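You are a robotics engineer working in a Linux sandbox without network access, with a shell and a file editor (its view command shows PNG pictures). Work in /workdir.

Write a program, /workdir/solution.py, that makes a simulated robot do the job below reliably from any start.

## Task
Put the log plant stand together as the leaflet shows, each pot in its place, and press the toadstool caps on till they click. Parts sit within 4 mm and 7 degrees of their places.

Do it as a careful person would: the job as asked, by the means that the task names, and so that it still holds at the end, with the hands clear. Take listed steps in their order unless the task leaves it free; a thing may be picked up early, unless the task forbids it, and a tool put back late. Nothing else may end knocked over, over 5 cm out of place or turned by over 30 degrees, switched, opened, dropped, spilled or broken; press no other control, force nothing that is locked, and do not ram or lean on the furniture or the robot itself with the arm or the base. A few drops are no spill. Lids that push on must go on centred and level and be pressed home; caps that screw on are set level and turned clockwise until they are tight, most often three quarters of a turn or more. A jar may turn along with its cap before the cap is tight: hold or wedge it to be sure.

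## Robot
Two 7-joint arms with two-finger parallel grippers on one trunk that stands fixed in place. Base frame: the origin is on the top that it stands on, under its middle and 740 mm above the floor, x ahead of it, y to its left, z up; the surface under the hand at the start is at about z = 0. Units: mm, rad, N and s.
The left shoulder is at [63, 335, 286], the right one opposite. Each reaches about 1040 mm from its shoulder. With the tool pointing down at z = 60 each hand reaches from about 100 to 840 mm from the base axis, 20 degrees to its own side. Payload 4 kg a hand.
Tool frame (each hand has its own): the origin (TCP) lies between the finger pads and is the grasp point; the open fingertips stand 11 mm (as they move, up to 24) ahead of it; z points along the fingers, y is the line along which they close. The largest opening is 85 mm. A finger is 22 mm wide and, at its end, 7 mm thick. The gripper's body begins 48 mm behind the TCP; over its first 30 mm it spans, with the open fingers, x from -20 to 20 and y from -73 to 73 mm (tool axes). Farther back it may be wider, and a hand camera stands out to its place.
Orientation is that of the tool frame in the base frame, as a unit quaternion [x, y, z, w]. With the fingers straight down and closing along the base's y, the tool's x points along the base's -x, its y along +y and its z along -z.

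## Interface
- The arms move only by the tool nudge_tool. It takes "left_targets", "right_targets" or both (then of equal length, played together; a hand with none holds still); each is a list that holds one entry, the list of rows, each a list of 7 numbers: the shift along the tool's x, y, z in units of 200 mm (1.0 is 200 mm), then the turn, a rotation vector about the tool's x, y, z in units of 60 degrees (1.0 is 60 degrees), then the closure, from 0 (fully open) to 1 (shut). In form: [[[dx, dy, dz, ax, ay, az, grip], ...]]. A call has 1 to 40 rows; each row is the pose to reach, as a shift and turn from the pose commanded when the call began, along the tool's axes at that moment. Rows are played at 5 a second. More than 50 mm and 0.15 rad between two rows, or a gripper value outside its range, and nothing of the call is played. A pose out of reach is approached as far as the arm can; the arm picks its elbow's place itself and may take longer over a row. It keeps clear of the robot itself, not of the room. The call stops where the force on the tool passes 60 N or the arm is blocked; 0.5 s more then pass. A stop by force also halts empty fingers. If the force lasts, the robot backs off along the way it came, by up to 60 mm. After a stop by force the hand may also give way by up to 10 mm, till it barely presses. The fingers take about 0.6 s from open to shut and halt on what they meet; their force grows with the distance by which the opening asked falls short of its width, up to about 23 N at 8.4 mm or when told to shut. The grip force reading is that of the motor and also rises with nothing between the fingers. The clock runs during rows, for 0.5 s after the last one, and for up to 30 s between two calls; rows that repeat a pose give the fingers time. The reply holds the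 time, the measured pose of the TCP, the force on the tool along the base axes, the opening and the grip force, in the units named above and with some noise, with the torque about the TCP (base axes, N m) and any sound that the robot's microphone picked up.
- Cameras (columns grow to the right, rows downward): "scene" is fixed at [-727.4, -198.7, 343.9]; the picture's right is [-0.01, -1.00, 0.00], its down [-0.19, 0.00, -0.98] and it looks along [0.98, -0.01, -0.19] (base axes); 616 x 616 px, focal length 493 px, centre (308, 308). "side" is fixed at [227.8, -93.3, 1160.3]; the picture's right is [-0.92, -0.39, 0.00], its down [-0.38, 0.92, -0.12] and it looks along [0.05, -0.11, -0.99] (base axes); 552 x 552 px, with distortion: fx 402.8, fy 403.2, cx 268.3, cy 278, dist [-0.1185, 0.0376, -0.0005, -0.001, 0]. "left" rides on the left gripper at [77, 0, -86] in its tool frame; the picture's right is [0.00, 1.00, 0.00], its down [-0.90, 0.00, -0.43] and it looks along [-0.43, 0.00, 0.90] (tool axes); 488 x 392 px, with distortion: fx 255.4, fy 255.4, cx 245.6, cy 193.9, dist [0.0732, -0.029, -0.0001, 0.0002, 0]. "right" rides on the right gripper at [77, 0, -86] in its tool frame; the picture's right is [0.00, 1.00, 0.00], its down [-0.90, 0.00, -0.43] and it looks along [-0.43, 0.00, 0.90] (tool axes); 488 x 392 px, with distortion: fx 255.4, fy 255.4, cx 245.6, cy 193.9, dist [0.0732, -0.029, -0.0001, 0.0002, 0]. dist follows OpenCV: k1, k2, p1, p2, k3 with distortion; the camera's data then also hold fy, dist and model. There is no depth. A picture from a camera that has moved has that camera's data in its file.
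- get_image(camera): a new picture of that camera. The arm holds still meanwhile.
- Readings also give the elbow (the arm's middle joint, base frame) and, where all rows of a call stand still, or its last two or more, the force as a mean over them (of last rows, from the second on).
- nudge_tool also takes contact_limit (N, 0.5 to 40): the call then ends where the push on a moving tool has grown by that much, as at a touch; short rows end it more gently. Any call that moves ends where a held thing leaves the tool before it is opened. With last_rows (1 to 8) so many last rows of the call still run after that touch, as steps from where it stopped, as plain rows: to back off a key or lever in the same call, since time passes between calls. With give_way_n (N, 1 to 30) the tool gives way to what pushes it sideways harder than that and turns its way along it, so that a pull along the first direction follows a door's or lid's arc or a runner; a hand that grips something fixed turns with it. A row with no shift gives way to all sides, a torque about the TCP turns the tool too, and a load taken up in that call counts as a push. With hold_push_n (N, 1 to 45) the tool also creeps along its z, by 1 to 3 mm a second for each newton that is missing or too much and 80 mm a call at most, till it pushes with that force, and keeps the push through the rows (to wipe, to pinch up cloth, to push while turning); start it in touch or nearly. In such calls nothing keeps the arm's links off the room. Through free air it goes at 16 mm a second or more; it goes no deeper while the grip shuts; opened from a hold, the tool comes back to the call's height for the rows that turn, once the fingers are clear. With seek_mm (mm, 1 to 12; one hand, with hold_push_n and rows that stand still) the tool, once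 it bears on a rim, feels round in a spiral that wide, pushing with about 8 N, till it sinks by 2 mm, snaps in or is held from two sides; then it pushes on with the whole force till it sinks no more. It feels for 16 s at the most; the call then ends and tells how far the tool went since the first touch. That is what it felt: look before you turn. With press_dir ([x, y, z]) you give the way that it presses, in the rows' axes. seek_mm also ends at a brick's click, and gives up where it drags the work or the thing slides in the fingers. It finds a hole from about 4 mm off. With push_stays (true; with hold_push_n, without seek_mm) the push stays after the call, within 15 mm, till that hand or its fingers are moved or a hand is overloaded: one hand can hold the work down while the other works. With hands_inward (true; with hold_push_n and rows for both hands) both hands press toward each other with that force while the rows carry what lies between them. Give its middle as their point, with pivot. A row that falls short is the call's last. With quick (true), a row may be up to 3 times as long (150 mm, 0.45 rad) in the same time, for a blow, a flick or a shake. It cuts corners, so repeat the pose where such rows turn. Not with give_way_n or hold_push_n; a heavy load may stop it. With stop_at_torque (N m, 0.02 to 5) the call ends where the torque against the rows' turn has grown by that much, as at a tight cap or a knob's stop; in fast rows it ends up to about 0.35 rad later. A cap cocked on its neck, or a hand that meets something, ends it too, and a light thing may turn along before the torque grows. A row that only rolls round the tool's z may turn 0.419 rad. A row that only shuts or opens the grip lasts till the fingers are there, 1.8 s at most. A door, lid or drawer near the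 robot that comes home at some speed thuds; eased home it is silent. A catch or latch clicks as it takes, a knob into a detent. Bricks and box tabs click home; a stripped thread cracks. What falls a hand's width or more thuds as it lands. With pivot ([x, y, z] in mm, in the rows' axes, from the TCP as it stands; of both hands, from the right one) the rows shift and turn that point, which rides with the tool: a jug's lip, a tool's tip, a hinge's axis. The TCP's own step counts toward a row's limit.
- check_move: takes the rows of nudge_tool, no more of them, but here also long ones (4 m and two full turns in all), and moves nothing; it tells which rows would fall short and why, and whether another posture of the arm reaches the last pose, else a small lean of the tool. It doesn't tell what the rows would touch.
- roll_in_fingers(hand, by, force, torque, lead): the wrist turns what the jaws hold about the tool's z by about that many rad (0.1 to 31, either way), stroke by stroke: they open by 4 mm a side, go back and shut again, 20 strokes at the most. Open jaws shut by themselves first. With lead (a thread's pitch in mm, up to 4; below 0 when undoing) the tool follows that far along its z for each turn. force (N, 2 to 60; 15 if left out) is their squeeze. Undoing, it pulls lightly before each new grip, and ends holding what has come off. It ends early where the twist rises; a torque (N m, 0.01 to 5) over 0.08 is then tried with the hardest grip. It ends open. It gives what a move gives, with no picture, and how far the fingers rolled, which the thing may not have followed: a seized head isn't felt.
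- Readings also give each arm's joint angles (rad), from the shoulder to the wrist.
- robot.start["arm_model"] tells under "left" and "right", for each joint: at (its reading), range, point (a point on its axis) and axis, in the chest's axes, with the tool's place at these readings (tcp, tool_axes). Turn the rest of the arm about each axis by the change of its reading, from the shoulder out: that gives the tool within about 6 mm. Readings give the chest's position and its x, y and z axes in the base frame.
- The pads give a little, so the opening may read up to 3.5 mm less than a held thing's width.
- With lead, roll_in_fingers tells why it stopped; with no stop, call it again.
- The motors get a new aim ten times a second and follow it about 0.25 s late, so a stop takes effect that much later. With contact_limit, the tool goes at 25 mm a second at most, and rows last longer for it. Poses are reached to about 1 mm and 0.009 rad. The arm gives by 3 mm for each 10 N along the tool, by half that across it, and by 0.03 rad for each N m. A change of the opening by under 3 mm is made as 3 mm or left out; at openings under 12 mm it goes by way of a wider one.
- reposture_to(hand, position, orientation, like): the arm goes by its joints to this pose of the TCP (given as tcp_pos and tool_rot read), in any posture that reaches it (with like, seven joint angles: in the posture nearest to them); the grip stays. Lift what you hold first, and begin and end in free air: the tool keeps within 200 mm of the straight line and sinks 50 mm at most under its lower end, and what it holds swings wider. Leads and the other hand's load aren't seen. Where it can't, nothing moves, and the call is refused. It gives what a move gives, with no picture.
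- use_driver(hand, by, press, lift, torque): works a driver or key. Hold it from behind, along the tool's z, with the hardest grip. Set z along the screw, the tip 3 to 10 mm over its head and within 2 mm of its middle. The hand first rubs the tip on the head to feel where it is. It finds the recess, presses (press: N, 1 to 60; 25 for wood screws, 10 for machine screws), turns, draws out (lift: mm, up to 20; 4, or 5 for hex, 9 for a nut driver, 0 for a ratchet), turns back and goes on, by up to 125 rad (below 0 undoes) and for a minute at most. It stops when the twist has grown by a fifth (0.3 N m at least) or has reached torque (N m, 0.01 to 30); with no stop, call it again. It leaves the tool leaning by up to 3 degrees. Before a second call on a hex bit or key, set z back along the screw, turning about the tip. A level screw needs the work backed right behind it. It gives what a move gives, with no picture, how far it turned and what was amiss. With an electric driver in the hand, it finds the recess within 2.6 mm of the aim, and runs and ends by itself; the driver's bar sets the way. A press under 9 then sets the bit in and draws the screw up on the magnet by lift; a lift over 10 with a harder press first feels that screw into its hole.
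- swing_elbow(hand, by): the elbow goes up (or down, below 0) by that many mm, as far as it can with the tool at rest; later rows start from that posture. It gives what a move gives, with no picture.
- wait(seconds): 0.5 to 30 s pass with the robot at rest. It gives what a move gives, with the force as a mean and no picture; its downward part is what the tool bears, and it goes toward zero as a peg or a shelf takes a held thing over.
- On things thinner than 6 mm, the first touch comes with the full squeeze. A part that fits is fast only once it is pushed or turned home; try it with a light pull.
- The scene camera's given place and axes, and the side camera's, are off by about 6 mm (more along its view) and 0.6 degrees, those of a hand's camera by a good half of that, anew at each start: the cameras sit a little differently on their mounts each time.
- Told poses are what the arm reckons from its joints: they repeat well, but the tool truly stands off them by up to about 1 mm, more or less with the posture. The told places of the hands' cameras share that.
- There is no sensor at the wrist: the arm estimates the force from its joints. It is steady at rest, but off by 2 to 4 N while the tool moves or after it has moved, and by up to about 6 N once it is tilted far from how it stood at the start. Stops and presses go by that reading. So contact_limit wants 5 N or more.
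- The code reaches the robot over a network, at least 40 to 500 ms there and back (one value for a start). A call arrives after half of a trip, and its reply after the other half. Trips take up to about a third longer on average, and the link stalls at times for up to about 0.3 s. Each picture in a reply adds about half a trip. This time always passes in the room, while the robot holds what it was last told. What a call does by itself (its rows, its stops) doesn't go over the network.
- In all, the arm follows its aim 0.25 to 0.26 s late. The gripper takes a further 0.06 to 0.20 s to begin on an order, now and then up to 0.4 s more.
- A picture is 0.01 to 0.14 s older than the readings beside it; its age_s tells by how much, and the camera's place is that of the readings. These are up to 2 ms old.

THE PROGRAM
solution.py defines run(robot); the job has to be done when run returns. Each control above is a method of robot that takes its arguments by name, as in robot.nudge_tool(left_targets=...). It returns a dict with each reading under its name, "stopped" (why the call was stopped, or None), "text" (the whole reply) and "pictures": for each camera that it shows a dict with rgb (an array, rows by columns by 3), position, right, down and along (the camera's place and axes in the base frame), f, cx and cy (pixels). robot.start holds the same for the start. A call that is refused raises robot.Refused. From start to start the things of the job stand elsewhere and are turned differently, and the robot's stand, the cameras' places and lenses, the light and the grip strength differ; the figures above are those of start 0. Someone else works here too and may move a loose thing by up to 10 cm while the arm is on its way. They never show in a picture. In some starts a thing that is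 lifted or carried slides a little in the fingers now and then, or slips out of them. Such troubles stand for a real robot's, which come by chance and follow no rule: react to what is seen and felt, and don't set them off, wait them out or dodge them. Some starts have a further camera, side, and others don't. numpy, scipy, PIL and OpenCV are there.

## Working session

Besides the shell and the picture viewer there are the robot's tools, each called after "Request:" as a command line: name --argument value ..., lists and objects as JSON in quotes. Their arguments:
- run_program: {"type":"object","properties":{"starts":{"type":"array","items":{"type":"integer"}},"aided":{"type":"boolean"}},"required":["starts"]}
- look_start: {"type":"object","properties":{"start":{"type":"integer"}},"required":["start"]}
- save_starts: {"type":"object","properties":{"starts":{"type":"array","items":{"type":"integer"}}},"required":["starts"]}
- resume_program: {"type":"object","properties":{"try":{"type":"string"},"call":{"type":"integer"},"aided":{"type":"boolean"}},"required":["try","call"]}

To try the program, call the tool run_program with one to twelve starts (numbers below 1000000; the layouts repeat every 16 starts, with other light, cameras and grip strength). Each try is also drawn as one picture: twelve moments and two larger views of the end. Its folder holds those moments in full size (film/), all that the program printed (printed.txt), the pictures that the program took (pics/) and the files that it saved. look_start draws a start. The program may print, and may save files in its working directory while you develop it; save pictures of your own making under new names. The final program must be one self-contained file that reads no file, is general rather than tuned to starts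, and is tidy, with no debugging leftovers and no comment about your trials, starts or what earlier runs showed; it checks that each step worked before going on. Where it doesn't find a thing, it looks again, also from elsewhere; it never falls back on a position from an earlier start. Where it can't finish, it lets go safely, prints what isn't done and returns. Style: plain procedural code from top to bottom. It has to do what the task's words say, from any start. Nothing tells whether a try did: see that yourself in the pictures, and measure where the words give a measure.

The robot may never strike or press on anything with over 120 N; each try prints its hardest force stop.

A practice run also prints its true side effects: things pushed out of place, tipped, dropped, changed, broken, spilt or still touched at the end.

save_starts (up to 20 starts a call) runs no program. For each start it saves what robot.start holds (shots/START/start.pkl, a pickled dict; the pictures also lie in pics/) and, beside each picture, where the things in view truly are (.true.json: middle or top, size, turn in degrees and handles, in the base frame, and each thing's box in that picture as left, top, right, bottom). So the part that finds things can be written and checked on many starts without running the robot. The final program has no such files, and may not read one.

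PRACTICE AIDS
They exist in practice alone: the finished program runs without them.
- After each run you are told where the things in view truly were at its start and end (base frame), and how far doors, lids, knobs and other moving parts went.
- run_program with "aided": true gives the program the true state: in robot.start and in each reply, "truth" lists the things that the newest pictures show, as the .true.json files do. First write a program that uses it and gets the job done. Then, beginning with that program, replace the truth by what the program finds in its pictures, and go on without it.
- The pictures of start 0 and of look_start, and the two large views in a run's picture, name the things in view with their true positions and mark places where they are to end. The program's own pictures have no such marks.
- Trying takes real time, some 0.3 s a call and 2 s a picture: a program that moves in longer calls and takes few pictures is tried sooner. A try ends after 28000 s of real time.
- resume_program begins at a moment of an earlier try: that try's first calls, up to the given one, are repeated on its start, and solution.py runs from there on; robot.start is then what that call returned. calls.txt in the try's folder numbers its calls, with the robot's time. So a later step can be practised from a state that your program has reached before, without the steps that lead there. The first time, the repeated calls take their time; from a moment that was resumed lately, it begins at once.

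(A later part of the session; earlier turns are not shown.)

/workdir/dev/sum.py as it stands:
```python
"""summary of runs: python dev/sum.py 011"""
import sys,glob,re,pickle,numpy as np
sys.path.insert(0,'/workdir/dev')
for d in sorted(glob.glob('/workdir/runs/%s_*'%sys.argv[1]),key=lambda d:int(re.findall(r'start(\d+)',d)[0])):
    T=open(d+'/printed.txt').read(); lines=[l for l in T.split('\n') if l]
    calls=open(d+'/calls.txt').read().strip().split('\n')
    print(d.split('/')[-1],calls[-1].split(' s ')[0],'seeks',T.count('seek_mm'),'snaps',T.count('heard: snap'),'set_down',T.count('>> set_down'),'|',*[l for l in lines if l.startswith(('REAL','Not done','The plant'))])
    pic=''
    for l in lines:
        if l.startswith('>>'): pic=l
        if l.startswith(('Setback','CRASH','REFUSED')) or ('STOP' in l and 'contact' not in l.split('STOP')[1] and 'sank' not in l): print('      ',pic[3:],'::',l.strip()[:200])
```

Request:
run_program --starts '[64,65,66,67,68,69,70,71,72]' --aided true

```text
start 64: the program ran to its end; ended at 1264 s after 778 calls; force stops 0; side effects: none; picture: runs/018_start64/film.png
truly, at the start (base frame, mm): trunk slab middle [328.0, -155.0, 22.0], turned -45.0 degrees; tall log middle [344.0, 26.0, 60.0], turned -74.0 degrees; log saucer middle [295.0, -330.0, 11.0], turned -110.0 degrees; orange pot middle [537.0, -198.0, 25.0], turned 21.0 degrees; medium log middle [-6.0, 142.0, 42.0], turned 146.0 degrees; log saucer middle [404.0, -348.0, 11.0], turned -45.0 degrees; white pot middle [470.0, -549.0, 25.0], turned 44.0 degrees; short log middle [113.0, 184.0, 25.0], turned -134.0 degrees; log saucer middle [352.0, -474.0, 11.0], turned -14.0 degrees; blue pot middle [499.0, -297.0, 25.0], turned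 -47.0 degrees; toadstool stalk middle [285.0, 131.0, 22.0], turned 140.0 degrees; toadstool stalk middle [456.0, -57.0, 22.0], turned 43.0 degrees; toadstool cap middle [278.0, 52.0, 10.0], turned 56.0 degrees; toadstool cap middle [201.0, -1.0, 10.0], turned -153.0 degrees; plant stand leaflet middle [570.0, 23.0, 133.0], turned -45.0 degrees
truly, at the end (base frame, mm): trunk slab middle [328.0, -155.0, 22.0], turned -45.0 degrees; tall log middle [324.0, -96.0, 87.0], turned 132.0 degrees; log saucer middle [324.0, -96.0, 148.0], turned -80.0 degrees; orange pot middle [325.0, -96.0, 176.0], turned 51.0 degrees; medium log middle [384.0, -168.0, 69.0], turned 56.0 degrees; log saucer middle [294.0, -182.0, 78.0], turned -15.0 degrees; white pot middle [384.0, -167.0, 141.0], turned 104.0 degrees; short log middle [294.0, -182.0, 52.0], turned -134.0 degrees; log saucer middle [384.0, -168.0, 113.0], turned 35.0 degrees; blue pot middle [293.0, -182.0, 106.0], turned -18.0 degrees; toadstool stalk middle [347.0, -236.0, 49.0], turned 40.0 degrees; toadstool stalk middle [250.0, -112.0, 49.0], turned 15.0 degrees; toadstool cap middle [346.0, -236.0, 74.0], turned -163.0 degrees; toadstool cap middle [250.0, -112.0, 73.0], turned -152.0 degrees; plant stand leaflet middle [570.0, 23.0, 133.0], turned -45.0 degrees

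start 65: the program ran to its end; ended at 1382 s after 841 calls; force stops 0; side effects: none; picture: runs/018_start65/film.png
truly, at the start (base frame, mm): trunk slab middle [322.0, -192.0, 22.0], turned -90.0 degrees; tall log middle [142.0, -97.0, 60.0], turned -47.0 degrees; log saucer middle [174.0, -324.0, 11.0], turned 79.0 degrees; orange pot middle [340.0, -400.0, 25.0], turned 70.0 degrees; medium log middle [73.0, -133.0, 42.0], turned -102.0 degrees; log saucer middle [84.0, -521.0, 11.0], turned -117.0 degrees; white pot middle [173.0, -434.0, 25.0], turned 158.0 degrees; short log middle [237.0, -3.0, 25.0], turned -48.0 degrees; log saucer middle [352.0, -529.0, 11.0], turned -73.0 degrees; blue pot middle [479.0, -116.0, 25.0], turned 122.0 degrees; toadstool stalk middle [497.0, -194.0, 22.0], turned -76.0 degrees; toadstool stalk middle [168.0, -157.0, 22.0], turned -11.0 degrees; toadstool cap middle [287.0, 206.0, 10.0], turned 177.0 degrees; toadstool cap middle [518.0, 20.0, 10.0], turned 98.0 degrees; plant stand leaflet middle [625.0, -235.0, 133.0], turned -91.0 degrees
truly, at the end (base frame, mm): trunk slab middle [322.0, -192.0, 22.0], turned -90.0 degrees; tall log middle [361.0, -147.0, 87.0], turned -32.0 degrees; log saucer middle [353.0, -240.0, 113.0], turned 124.0 degrees; orange pot middle [360.0, -147.0, 176.0], turned 100.0 degrees; medium log middle [353.0, -240.0, 69.0], turned -72.0 degrees; log saucer middle [360.0, -147.0, 148.0], turned -162.0 degrees; white pot middle [353.0, -240.0, 141.0], turned 113.0 degrees; short log middle [279.0, -187.0, 52.0], turned -48.0 degrees; log saucer middle [278.0, -188.0, 78.0], turned -13.0 degrees; blue pot middle [278.0, -189.0, 106.0], turned 107.0 degrees; toadstool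 stalk middle [279.0, -262.0, 49.0], turned -105.0 degrees; toadstool stalk middle [297.0, -106.0, 49.0], turned 4.0 degrees; toadstool cap middle [279.0, -262.0, 73.0], turned 33.0 degrees; toadstool cap middle [297.0, -107.0, 74.0], turned 29.0 degrees; plant stand leaflet middle [625.0, -235.0, 133.0], turned -91.0 degrees; medium cork ring middle [275.0, 345.0, 8.0], turned -90.0 degrees

start 66: the program ran to its end; ended at 2357 s after 1413 calls; force stops 0; side effects: none; picture: runs/018_start66/film.png
truly, at the start (base frame, mm): trunk slab middle [299.0, -151.0, 22.0], turned -42.0 degrees; tall log middle [180.0, 169.0, 60.0], turned 109.0 degrees; log saucer middle [299.0, -392.0, 11.0], turned -98.0 degrees; orange pot middle [614.0, -148.0, 25.0], turned 164.0 degrees; medium log middle [78.0, 203.0, 42.0], turned -113.0 degrees; log saucer middle [479.0, -237.0, 11.0], turned -132.0 degrees; white pot middle [725.0, -217.0, 25.0], turned -168.0 degrees; short log middle [55.0, 74.0, 25.0], turned -157.0 degrees; log saucer middle [461.0, -389.0, 11.0], turned -99.0 degrees; blue pot middle [609.0, -368.0, 25.0], turned 151.0 degrees; toadstool stalk middle [183.0, 40.0, 22.0], turned -47.0 degrees; toadstool stalk middle [451.0, -70.0, 22.0], turned -138.0 degrees; toadstool cap middle [221.0, -315.0, 10.0], turned -88.0 degrees; toadstool cap middle [116.0, -188.0, 10.0], turned 138.0 degrees; plant stand leaflet middle [472.0, 123.0, 133.0], turned -44.0 degrees
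truly, at the end (base frame, mm): trunk slab middle [315.0, -217.0, 22.0], turned -45.0 degrees; tall log middle [180.0, 169.0, 60.0], turned 109.0 degrees; log saucer middle [299.0, -392.0, 11.0], turned -98.0 degrees; orange pot middle [614.0, -148.0, 25.0], turned 164.0 degrees; medium log middle [78.0, 203.0, 42.0], turned -113.0 degrees; log saucer middle [479.0, -237.0, 11.0], turned -132.0 degrees; white pot middle [725.0, -217.0, 25.0], turned -168.0 degrees; short log middle [339.0, 56.0, 17.0], turned 149.0 degrees; log saucer middle [461.0, -389.0, 11.0], turned -99.0 degrees; blue pot middle [609.0, -368.0, 25.0], turned 151.0 degrees; toadstool stalk middle [335.0, -298.0, 49.0], turned -137.0 degrees; toadstool stalk middle [237.0, -175.0, 49.0], turned -168.0 degrees; toadstool cap middle [237.0, -175.0, 73.0], turned -103.0 degrees; toadstool cap middle [89.0, -277.0, 19.0], turned 153.0 degrees; plant stand leaflet middle [472.0, 123.0, 133.0], turned -44.0 degrees; medium cork ring middle [-120.0, 226.0, 8.0], turned -45.0 degrees

start 67: the program ran to its end; ended at 2657 s after 1576 calls; force stops 0; side effects: none; picture: runs/018_start67/film.png
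truly, at the start (base frame, mm): trunk slab middle [276.0, -90.0, 22.0], turned -41.0 degrees; tall log middle [72.0, 143.0, 60.0], turned -151.0 degrees; log saucer middle [391.0, -241.0, 11.0], turned 128.0 degrees; orange pot middle [387.0, 6.0, 25.0], turned 65.0 degrees; medium log middle [-52.0, 200.0, 42.0], turned -9.0 degrees; log saucer middle [162.0, -194.0, 11.0], turned -56.0 degrees; white pot middle [499.0, -160.0, 25.0], turned 85.0 degrees; short log middle [186.0, 67.0, 25.0], turned 102.0 degrees; log saucer middle [605.0, -384.0, 11.0], turned 132.0 degrees; blue pot middle [409.0, -359.0, 25.0], turned -47.0 degrees; toadstool stalk middle [516.0, -225.0, 22.0], turned 144.0 degrees; toadstool stalk middle [264.0, 180.0, 22.0], turned 96.0 degrees; toadstool cap middle [219.0, 141.0, 10.0], turned 38.0 degrees; toadstool cap middle [66.0, -91.0, 10.0], turned 28.0 degrees; plant stand leaflet middle [521.0, 82.0, 133.0], turned -46.0 degrees
truly, at the end (base frame, mm): trunk slab middle [276.0, -90.0, 22.0], turned -41.0 degrees; tall log middle [268.0, -32.0, 87.0], turned 179.0 degrees; log saucer middle [244.0, -120.0, 78.0], turned 98.0 degrees; orange pot middle [268.0, -32.0, 176.0], turned 80.0 degrees; medium log middle [332.0, -99.0, 69.0], turned 155.0 degrees; log saucer middle [269.0, -32.0, 148.0], turned -75.0 degrees; white pot middle [332.0, -99.0, 141.0], turned 99.0 degrees; short log middle [244.0, -120.0, 52.0], turned 104.0 degrees; log saucer middle [332.0, -99.0, 113.0], turned -172.0 degrees; blue pot middle [243.0, -119.0, 106.0], turned -2.0 degrees; toadstool stalk middle [195.0, -53.0, 49.0], turned -154.0 degrees; toadstool stalk middle [300.0, -169.0, 49.0], turned 52.0 degrees; toadstool cap middle [299.0,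 -169.0, 74.0], turned 21.0 degrees; toadstool cap middle [195.0, -53.0, 74.0], turned -91.0 degrees; plant stand leaflet middle [521.0, 82.0, 133.0], turned -46.0 degrees; medium cork ring middle [-120.0, 226.0, 8.0], turned -45.0 degrees

start 68: the program ran to its end; ended at 1377 s after 910 calls; force stops 0; side effects: none; picture: runs/018_start68/film.png
truly, at the start (base frame, mm): trunk slab middle [293.0, -120.0, 22.0], turned -45.0 degrees; tall log middle [128.0, -231.0, 60.0], turned 164.0 degrees; log saucer middle [281.0, -335.0, 11.0], turned 112.0 degrees; orange pot middle [231.0, -255.0, 25.0], turned 69.0 degrees; medium log middle [235.0, 174.0, 42.0], turned -32.0 degrees; log saucer middle [547.0, -425.0, 11.0], turned -139.0 degrees; white pot middle [682.0, -233.0, 25.0], turned 106.0 degrees; short log middle [247.0, 76.0, 25.0], turned -66.0 degrees; log saucer middle [514.0, -201.0, 11.0], turned 158.0 degrees; blue pot middle [613.0, -365.0, 25.0], turned 18.0 degrees; toadstool stalk middle [188.0, 2.0, 22.0], turned -139.0 degrees; toadstool stalk middle [311.0, 45.0, 22.0], turned 101.0 degrees; toadstool cap middle [117.0, 24.0, 10.0], turned -109.0 degrees; toadstool cap middle [353.0, 10.0, 10.0], turned 143.0 degrees; plant stand leaflet middle [505.0, 77.0, 133.0], turned -48.0 degrees
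truly, at the end (base frame, mm): trunk slab middle [349.0, -175.0, 22.0], turned -46.0 degrees; tall log middle [346.0, -116.0, 87.0], turned -140.0 degrees; log saucer middle [346.0, -117.0, 148.0], turned 127.0 degrees; orange pot middle [346.0, -116.0, 176.0], turned 84.0 degrees; medium log middle [404.0, -189.0, 69.0], turned -122.0 degrees; log saucer middle [404.0, -189.0, 113.0], turned -94.0 degrees; white pot middle [404.0, -189.0, 141.0], turned 137.0 degrees; short log middle [314.0, -202.0, 52.0], turned -67.0 degrees; log saucer middle [314.0, -202.0, 78.0], turned 158.0 degrees; blue pot middle [314.0, -202.0, 106.0], turned 78.0 degrees; toadstool stalk middle [271.0, -131.0, 49.0], turned -139.0 degrees; toadstool stalk middle [366.0, -256.0, 49.0], turned 85.0 degrees; toadstool cap middle [366.0, -256.0, 73.0], turned -4.0 degrees; toadstool cap middle [271.0, -131.0, 73.0], turned 130.0 degrees; plant stand leaflet middle [505.0, 77.0, 133.0], turned -48.0 degrees

start 69: the program ran to its end; ended at 4699 s after 2256 calls; force stops 0; side effects: ps white on the floor; picture: runs/018_start69/film.png
truly, at the start (base frame, mm): trunk slab middle [222.0, -190.0, 22.0], turned -45.0 degrees; tall log middle [110.0, -33.0, 60.0], turned -109.0 degrees; log saucer middle [274.0, -404.0, 11.0], turned -168.0 degrees; orange pot middle [431.0, -291.0, 25.0], turned 162.0 degrees; medium log middle [62.0, -236.0, 42.0], turned -28.0 degrees; log saucer middle [355.0, -342.0, 11.0], turned 98.0 degrees; white pot middle [630.0, -290.0, 25.0], turned 108.0 degrees; short log middle [167.0, 64.0, 25.0], turned -153.0 degrees; log saucer middle [520.0, -480.0, 11.0], turned 62.0 degrees; blue pot middle [528.0, -310.0, 25.0], turned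 -163.0 degrees; toadstool stalk middle [176.0, -346.0, 22.0], turned 19.0 degrees; toadstool stalk middle [358.0, -128.0, 22.0], turned -87.0 degrees; toadstool cap middle [48.0, 80.0, 10.0], turned 123.0 degrees; toadstool cap middle [119.0, 193.0, 10.0], turned 91.0 degrees; plant stand leaflet middle [420.0, 32.0, 133.0], turned -46.0 degrees
truly, at the end (base frame, mm): trunk slab middle [222.0, -190.0, 22.0], turned -45.0 degrees; tall log middle [217.0, -132.0, 87.0], turned -93.0 degrees; log saucer middle [279.0, -202.0, 113.0], turned 25.0 degrees; orange pot middle [218.0, -131.0, 176.0], turned -58.0 degrees; medium log middle [278.0, -203.0, 69.0], turned 17.0 degrees; log saucer middle [188.0, -218.0, 78.0], turned 7.0 degrees; white pot middle [-298.0, -693.0, -719.0], turned 138.0 degrees; short log middle [188.0, -218.0, 52.0], turned 42.0 degrees; log saucer middle [218.0, -132.0, 148.0], turned 26.0 degrees; blue pot middle [189.0, -216.0, 106.0], turned 53.0 degrees; toadstool stalk middle [242.0, -271.0, 49.0], turned -11.0 degrees; toadstool stalk middle [144.0, -148.0, 49.0], turned -117.0 degrees; toadstool cap middle [144.0, -148.0, 73.0], turned 127.0 degrees; toadstool cap middle [242.0, -271.0, 73.0], turned -109.0 degrees; large cork ring middle [-251.0, 216.0, 8.0], turned -45.0 degrees; medium cork ring middle [-191.0, 156.0, 8.0], turned -45.0 degrees

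start 70: the program ran to its end; ended at 1696 s after 985 calls; force stops 0; side effects: none; picture: runs/018_start70/film.png
truly, at the start (base frame, mm): trunk slab middle [289.0, -276.0, 22.0], turned -139.0 degrees; tall log middle [239.0, -119.0, 60.0], turned -68.0 degrees; log saucer middle [465.0, -376.0, 11.0], turned 7.0 degrees; orange pot middle [509.0, -283.0, 25.0], turned -147.0 degrees; medium log middle [214.0, 53.0, 42.0], turned -41.0 degrees; log saucer middle [345.0, -489.0, 11.0], turned 173.0 degrees; white pot middle [248.0, -578.0, 25.0], turned -169.0 degrees; short log middle [67.0, -89.0, 25.0], turned -42.0 degrees; log saucer middle [589.0, -585.0, 11.0], turned 111.0 degrees; blue pot middle [576.0, -395.0, 25.0], turned -97.0 degrees; toadstool stalk middle [183.0, -28.0, 22.0], turned 40.0 degrees; toadstool stalk middle [344.0, -85.0, 22.0], turned 88.0 degrees; toadstool cap middle [93.0, 143.0, 10.0], turned -176.0 degrees; toadstool cap middle [146.0, -181.0, 10.0], turned -99.0 degrees; plant stand leaflet middle [505.0, -47.0, 133.0], turned -45.0 degrees
truly, at the end (base frame, mm): trunk slab middle [261.0, -359.0, 22.0], turned -143.0 degrees; tall log middle [320.0, -363.0, 87.0], turned -144.0 degrees; log saucer middle [237.0, -323.0, 78.0], turned -8.0 degrees; orange pot middle [318.0, -364.0, 176.0], turned -162.0 degrees; medium log middle [240.0, -413.0, 69.0], turned 79.0 degrees; log saucer middle [240.0, -413.0, 113.0], turned -157.0 degrees; white pot middle [239.0, -413.0, 141.0], turned -81.0 degrees; short log middle [238.0, -322.0, 52.0], turned 18.0 degrees; log saucer middle [319.0, -363.0, 148.0], turned 141.0 degrees; blue pot middle [237.0, -321.0, 106.0], turned -160.0 degrees;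 toadstool stalk middle [178.0, -367.0, 49.0], turned 152.0 degrees; toadstool stalk middle [313.0, -287.0, 49.0], turned 74.0 degrees; toadstool cap middle [178.0, -367.0, 73.0], turned -83.0 degrees; toadstool cap middle [313.0, -287.0, 74.0], turned -147.0 degrees; armature board middle [-315.0, 350.0, 23.0], turned -45.0 degrees; small cork ring middle [-240.0, 205.0, 8.0], turned -45.0 degrees

start 71: the program ran to its end; ended at 1365 s after 909 calls; force stops 0; side effects: none; picture: runs/018_start71/film.png
truly, at the start (base frame, mm): trunk slab middle [247.0, -142.0, 22.0], turned 33.0 degrees; tall log middle [239.0, 114.0, 60.0], turned 38.0 degrees; log saucer middle [356.0, -281.0, 11.0], turned -29.0 degrees; orange pot middle [488.0, -550.0, 25.0], turned -119.0 degrees; medium log middle [53.0, 172.0, 42.0], turned -141.0 degrees; log saucer middle [509.0, -182.0, 11.0], turned -78.0 degrees; white pot middle [519.0, -340.0, 25.0], turned -73.0 degrees; short log middle [107.0, 33.0, 25.0], turned -30.0 degrees; log saucer middle [659.0, -399.0, 11.0], turned -118.0 degrees; blue pot middle [659.0, -168.0, 25.0], turned 164.0 degrees; toadstool stalk middle [303.0, 83.0, 22.0], turned -137.0 degrees; toadstool stalk middle [119.0, 112.0, 22.0], turned -88.0 degrees; toadstool cap middle [100.0, -81.0, 10.0], turned 39.0 degrees; toadstool cap middle [175.0, 146.0, 10.0], turned -59.0 degrees; plant stand leaflet middle [497.0, 96.0, 133.0], turned -45.0 degrees
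truly, at the end (base frame, mm): trunk slab middle [247.0, -142.0, 22.0], turned 33.0 degrees; tall log middle [189.0, -134.0, 87.0], turned 8.0 degrees; log saucer middle [267.0, -182.0, 78.0], turned -44.0 degrees; orange pot middle [189.0, -133.0, 176.0], turned -88.0 degrees; medium log middle [271.0, -91.0, 69.0], turned -111.0 degrees; log saucer middle [271.0, -91.0, 113.0], turned -93.0 degrees; white pot middle [272.0, -90.0, 141.0], turned 2.0 degrees; short log middle [267.0, -182.0, 52.0], turned -57.0 degrees; log saucer middle [189.0, -134.0, 148.0], turned 77.0 degrees; blue pot middle [267.0, -181.0, 106.0], turned -91.0 degrees; toadstool stalk middle [189.0, -210.0, 49.0], turned 84.0 degrees; toadstool stalk middle [330.0, -141.0, 49.0], turned -163.0 degrees; toadstool cap middle [329.0, -142.0, 74.0], turned 165.0 degrees; toadstool cap middle [189.0, -210.0, 74.0], turned 90.0 degrees; plant stand leaflet middle [497.0, 96.0, 133.0], turned -45.0 degrees

start 72: the program ran to its end; ended at 4373 s after 2466 calls; force stops 0; side effects: none; picture: runs/018_start72/film.png
truly, at the start (base frame, mm): trunk slab middle [306.0, -191.0, 22.0], turned -43.0 degrees; tall log middle [224.0, 171.0, 60.0], turned -75.0 degrees; log saucer middle [466.0, -347.0, 11.0], turned 12.0 degrees; orange pot middle [487.0, -164.0, 25.0], turned 167.0 degrees; medium log middle [83.0, 56.0, 42.0], turned -156.0 degrees; log saucer middle [602.0, -250.0, 11.0], turned -134.0 degrees; white pot middle [728.0, -358.0, 25.0], turned -92.0 degrees; short log middle [132.0, -14.0, 25.0], turned -10.0 degrees; log saucer middle [399.0, -539.0, 11.0], turned 115.0 degrees; blue pot middle [292.0, -428.0, 25.0], turned -77.0 degrees; toadstool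 stalk middle [69.0, 219.0, 22.0], turned 12.0 degrees; toadstool stalk middle [218.0, -35.0, 22.0], turned 60.0 degrees; toadstool cap middle [258.0, -348.0, 10.0], turned 100.0 degrees; toadstool cap middle [146.0, -124.0, 10.0], turned 51.0 degrees; plant stand leaflet middle [505.0, 24.0, 133.0], turned -45.0 degrees
truly, at the end (base frame, mm): trunk slab middle [306.0, -191.0, 22.0], turned -43.0 degrees; tall log middle [299.0, -132.0, 87.0], turned -104.0 degrees; log saucer middle [273.0, -220.0, 78.0], turned 72.0 degrees; orange pot middle [299.0, -133.0, 176.0], turned -176.0 degrees; medium log middle [362.0, -201.0, 69.0], turned 114.0 degrees; log saucer middle [299.0, -132.0, 148.0], turned -92.0 degrees; white pot middle [363.0, -200.0, 141.0], turned -33.0 degrees; short log middle [273.0, -220.0, 52.0], turned -24.0 degrees; log saucer middle [362.0, -201.0, 113.0], turned 160.0 degrees; blue pot middle [273.0, -220.0, 106.0], turned -3.0 degrees; toadstool stalk middle [78.0, -54.0, 9.0], turned -31.0 degrees; toadstool stalk middle [226.0, -151.0, 49.0], turned -32.0 degrees; toadstool cap middle [226.0, -151.0, 74.0], turned 85.0 degrees; toadstool cap middle [42.0, -46.0, 12.0], turned -35.0 degrees; medium cork ring middle [-120.0, 156.0, 8.0], turned -45.0 degrees; two-way hub middle [-60.0, 244.0, 10.0], turned -45.0 degrees
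```

```bash
cd /workdir; ls; ls runs | tail -30; python dev/sum.py 018 2>&1 | head -300
```

```text
dev
pics
runs
shots
solution.py
src
src_v1
src_v2
src_v3
src_v4
src_v5
start0
view
015_start32
015_start33
015_start34
015_start37
015_start38
015_start41
015_start44
015_start45
015_start46
015_start47
016_start49
016_start51
016_start52
016_start53
016_start54
016_start55
016_start56
016_start58
016_start59
016_start63
017_start59
018_start64
018_start65
018_start66
018_start67
018_start68
018_start69
018_start70
018_start71
018_start72
018_start64 778 1264.0 seeks 3 snaps 2 set_down 3 | The plant stand is put together. REAL 1144 CPU 101 pics 240 MB 357
       seat 3 left pic 61 :: Setback: injected drop of the cap
       seat 6 right pic 118 :: Setback: injected drop of the tall log
       seat 6 right pic 151 :: Setback: injected drop of the tall log
018_start65 841 1381.4 seeks 0 snaps 2 set_down 3 | The plant stand is put together. REAL 1253 CPU 104 pics 251 MB 386
       seat 2 left pic 50 :: Setback: injected drop of the cap
       seat 2 right pic 79 :: Setback: injected drop of the cap
       seat 2 left pic 118 :: Setback: injected drop of the cap
018_start66 1413 2357.2 seeks 0 snaps 1 set_down 1 | Not done: cap (right peg), short log (short peg), medium log (medium peg), tall log (tall peg), saucer (short peg), saucer (medium peg), saucer (tall peg), blue pot (short peg), white pot (medium peg), orange pot (tall peg) REAL 2142 CPU 242 pics 438 MB 363
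       look_round pic 26 :: Setback: the views of the slab disagree
       seat 2 left pic 81 :: Setback: injected drop of the cap
       fetch 3 ('cap', 'right', 63) pic 111 :: Setback: no hand gets at the cap
       fetch 3 ('cap', 'right', 63) pic 130 :: Setback: no hand gets at the cap
       fetch 3 ('cap', 'right', 63) pic 153 :: Setback: no hand gets at the cap
       fetch 3 ('cap', 'right', 63) pic 174 :: Setback: no hand gets at the cap
       fetch 3 ('cap', 'right', 63) pic 192 :: Setback: no hand gets at the cap
       fetch 3 ('cap', 'right', 63) pic 210 :: Setback: no hand gets at the cap
       fetch 3 ('cap', 'right', 63) pic 232 :: Setback: no hand gets at the cap
       fetch 3 ('cap', 'right', 63) pic 253 :: Setback: no hand gets at the cap
       fetch 3 ('cap', 'right', 63) pic 277 :: Setback: no hand gets at the cap
       fetch 3 ('cap', 'right', 63) pic 299 :: Setback: no hand gets at the cap
       fetch 3 ('cap', 'right', 63) pic 320 :: Setback: no hand gets at the cap
       fetch 3 ('cap', 'right', 63) pic 341 :: Setback: no hand gets at the cap
       fetch 3 ('cap', 'right', 63) pic 362 :: Setback: no hand gets at the cap
       fetch 3 ('cap', 'right', 63) pic 384 :: Setback: no hand gets at the cap
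       seat 4 right pic 406 :: Setback: injected drop of the short log
       seat 4 right pic 438 :: Setback: injected drop of the short log
018_start67 1576 2656.7 seeks 1 snaps 2 set_down 3 | The plant stand is put together. REAL 2140 CPU 222 pics 493 MB 375
       fetch 1 ('stalk', 'right', 27) pic 37 :: Setback: the stalk is not where it was
       fetch 1 ('stalk', 'right', 27) pic 63 :: Setback: the stalk is not where it was
       fetch 1 ('stalk', 'right', 27) pic 89 :: Setback: the stalk is not where it was
       fetch 1 ('stalk', 'right', 27) pic 113 :: Setback: the stalk is not where it was
       fetch 1 ('stalk', 'right', 27) pic 139 :: Setback: the stalk is not where it was
       fetch 1 ('stalk', 'right', 27) pic 162 :: Setback: the stalk is not where it was
       fetch 1 ('stalk', 'right', 27) pic 188 :: Setback: the stalk is not where it was
       fetch 1 ('stalk', 'right', 27) pic 214 :: Setback: the stalk is not where it was
       fetch 1 ('stalk', 'right', 27) pic 240 :: Setback: the stalk is not where it was
       seat 2 right pic 275 :: Setback: injected drop of the cap
       seat 2 left pic 305 :: Setback: injected drop of the cap
       set_down pic 359 :: 1141 nudge r 2005.0 [462.3, -523.6, 30.3] F [0.6, -1.5, 6.5] gap 0.0 30.9  {'contact_limit': 7}  STOP stopped in row 9 (right hand): the held thing left the tool
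       set_down pic 359 :: Setback: the cap left the hand
       recover pic 360 :: 1143 nudge r 2008.7 [462.6, -522.4, 85.6] F [-1.0, -1.3, 1.6] gap 0.0 32.9    STOP stopped in row 3 (right hand): the held thing left the tool
       seat 3 right pic 386 :: Setback: injected drop of the cap
018_start68 910 1376.7 seeks 0 snaps 2 set_down 4 | The plant stand is put together. REAL 1200 CPU 129 pics 275 MB 381
       look_round pic 26 :: Setback: the views of the slab disagree
       seat 6 left pic 114 :: Setback: injected drop of the tall log
       seat 6 right pic 152 :: Setback: injected drop of the tall log
       seat 6 right pic 188 :: Setback: injected drop of the tall log
018_start69 2252 4698.1 seeks 0 snaps 2 set_down 6 | Not done: stalk (left peg), cap (left peg), white pot (medium peg) REAL 3812 CPU 419 pics 564 MB 524
       fetch 2 ('cap', 'left', 63) pic 45 :: 184 nudge r 375.0 [120.3, 188.3, 116.6] F [-0.8, -0.2, -1.4] gap 0.0 16.1    STOP stopped in row 3 (right hand): the held thing left the tool
       fetch 2 ('cap', 'left', 63) pic 45 :: Setback: stopped in row 3 (right hand): the held thing left the tool; the commanded pose is now the measured one
       seat 8 right pic 132 :: Setback: injected drop of the saucer
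       seat 8 right pic 158 :: Setback: the saucer doesn't seem to sit on its seat
       seat 8 left pic 195 :: Setback: injected drop of the saucer
       set_down pic 222 :: 799 repos r 1541.7 [-35.9, -138.8, 377.0] F [-1.1, 0.4, -0.3] gap 1.1 2.5 0.25  ['heard: thud'] STOP stopped (right hand): the held thing left the tool
       set_down pic 222 :: Setback: the part left the right hand
       seat 10 left pic 281 :: Setback: injected drop of the blue pot
       seat 10 right pic 406 :: REFUSED 1541 reposture_to it found no way there; nothing moved [0.65 0.25 0.51 2.17 1.01 0.21 0.67]
       seat 10 right pic 406 :: REFUSED 1542 reposture_to it found no way there; nothing moved [0.68 0.18 0.36 2.18 0.78 0.46 0.54]
       seat 10 right pic 406 :: REFUSED 1543 reposture_to it found no way there; nothing moved [0.68 0.18 0.36 2.18 0.78 0.46 0.54]
       seat 11 right pic 414 :: Setback: the slab is not where it was
       look_round pic 415 :: REFUSED 1584 reposture_to it found no way there; nothing moved [ 1.6  -0.25  1.93  1.95  1.54  0.01  2.54]
       look_round pic 415 :: 1586 repos r 3229.0 [583.8, -532.2, 386.1] F [1.6, -1.5, -0.9] gap 0.0 23.0 0.1  ['heard: thud'] STOP stopped (right hand): the held thing left the tool
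       look_round pic 415 :: Setback: the part left the right hand
       seat 11 right pic 470 :: 1861 repos r 3822.2 [-57.2, -221.7, 195.5] F [1.7, -1.8, 0.6] gap 0.0 22.9 0.27  ['heard: thud'] STOP stopped (right hand): the held thing left the tool
       seat 11 right pic 470 :: Setback: the part left the right hand
018_start70 985 1695.7 seeks 3 snaps 2 set_down 1 | The plant stand is put together. REAL 1481 CPU 117 pics 286 MB 335
       look_round pic 27 :: Setback: the views of the slab disagree
       seat 2 left pic 79 :: Setback: injected drop of the cap
       seat 9 right pic 164 :: Setback: injected drop of the saucer
       seat 9 right pic 191 :: Setback: the saucer did not go onto its seat
       fetch 10 ('blue pot', 'short', 81) pic 208 :: 733 nudge r 1276.7 [574.7, -400.6, 137.3] F [0.6, 0.8, -1.1] gap 15.7 2.3    STOP stopped in row 3 (right hand): the held thing left the tool
       fetch 10 ('blue pot', 'short', 81) pic 208 :: Setback: stopped in row 3 (right hand): the held thing left the tool; the commanded pose is now the measured one
       seat 11 right pic 246 :: Setback: injected drop of the white pot
018_start71 909 1364.9 seeks 1 snaps 2 set_down 4 | The plant stand is put together. REAL 1207 CPU 113 pics 251 MB 333
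       seat 2 left pic 53 :: Setback: injected drop of the cap
       seat 2 right pic 80 :: Setback: the cap did not go onto its seat
       seat 3 left pic 107 :: Setback: injected drop of the cap
       seat 4 right pic 149 :: Setback: injected drop of the short log
018_start72 2464 4372.7 seeks 0 snaps 1 set_down 2 | Not done: stalk (right peg), cap (right peg) REAL 3819 CPU 509 pics 732 MB 504
       seat 0 left pic 33 :: Setback: injected drop of the stalk
       seat 0 right pic 58 :: Setback: injected drop of the stalk
       set_down pic 87 :: Setback: the stalk is not where it was
       fetch 1 ('stalk', 'right', 27) pic 129 :: Setback: no hand gets at the stalk
       fetch 1 ('stalk', 'right', 27) pic 153 :: Setback: no hand gets at the stalk
       fetch 1 ('stalk', 'right', 27) pic 178 :: Setback: no hand gets at the stalk
       fetch 1 ('stalk', 'right', 27) pic 201 :: Setback: no hand gets at the stalk
       fetch 1 ('stalk', 'right', 27) pic 224 :: Setback: no hand gets at the stalk
       fetch 1 ('stalk', 'right', 27) pic 248 :: Setback: no hand gets at the stalk
       fetch 1 ('stalk', 'right', 27) pic 273 :: Setback: no hand gets at the stalk
       fetch 1 ('stalk', 'right', 27) pic 297 :: Setback: no hand gets at the stalk
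       fetch 1 ('stalk', 'right', 27) pic 324 :: Setback: no hand gets at the stalk
       fetch 1 ('stalk', 'right', 27) pic 346 :: Setback: no hand gets at the stalk
       fetch 1 ('stalk', 'right', 27) pic 368 :: Setback: no hand gets at the stalk
       fetch 1 ('stalk', 'right', 27) pic 392 :: Setback: no hand gets at the stalk
       fetch 1 ('stalk', 'right', 27) pic 416 :: Setback: no hand gets at the stalk
       fetch 1 ('stalk', 'right', 27) pic 440 :: Setback: no hand gets at the stalk
       seat 2 left pic 468 :: Setback: injected drop of the cap
       look_round pic 710 :: REFUSED 2362 reposture_to it found no way there; nothing moved [ 2.84 -0.5   0.5   2.45 -1.64  1.96  1.17]
       survey pic 716 :: REFUSED 2414 reposture_to it found no way there; nothing moved [-1.21 -0.57  0.67  1.86 -1.71  1.62  0.65]
```

```bash
cd /workdir; wc -l src/*
```

```text
  125 src/p0_head.py
  241 src/p1_arm.py
  237 src/p2_move.py
  146 src/p3a_view.py
  129 src/p3b_model.py
  127 src/p3c_room.py
  108 src/p3d_parts.py
  179 src/p4_plan.py
  236 src/p5_stock.py
  275 src/p6_job.py
 1803 total
```

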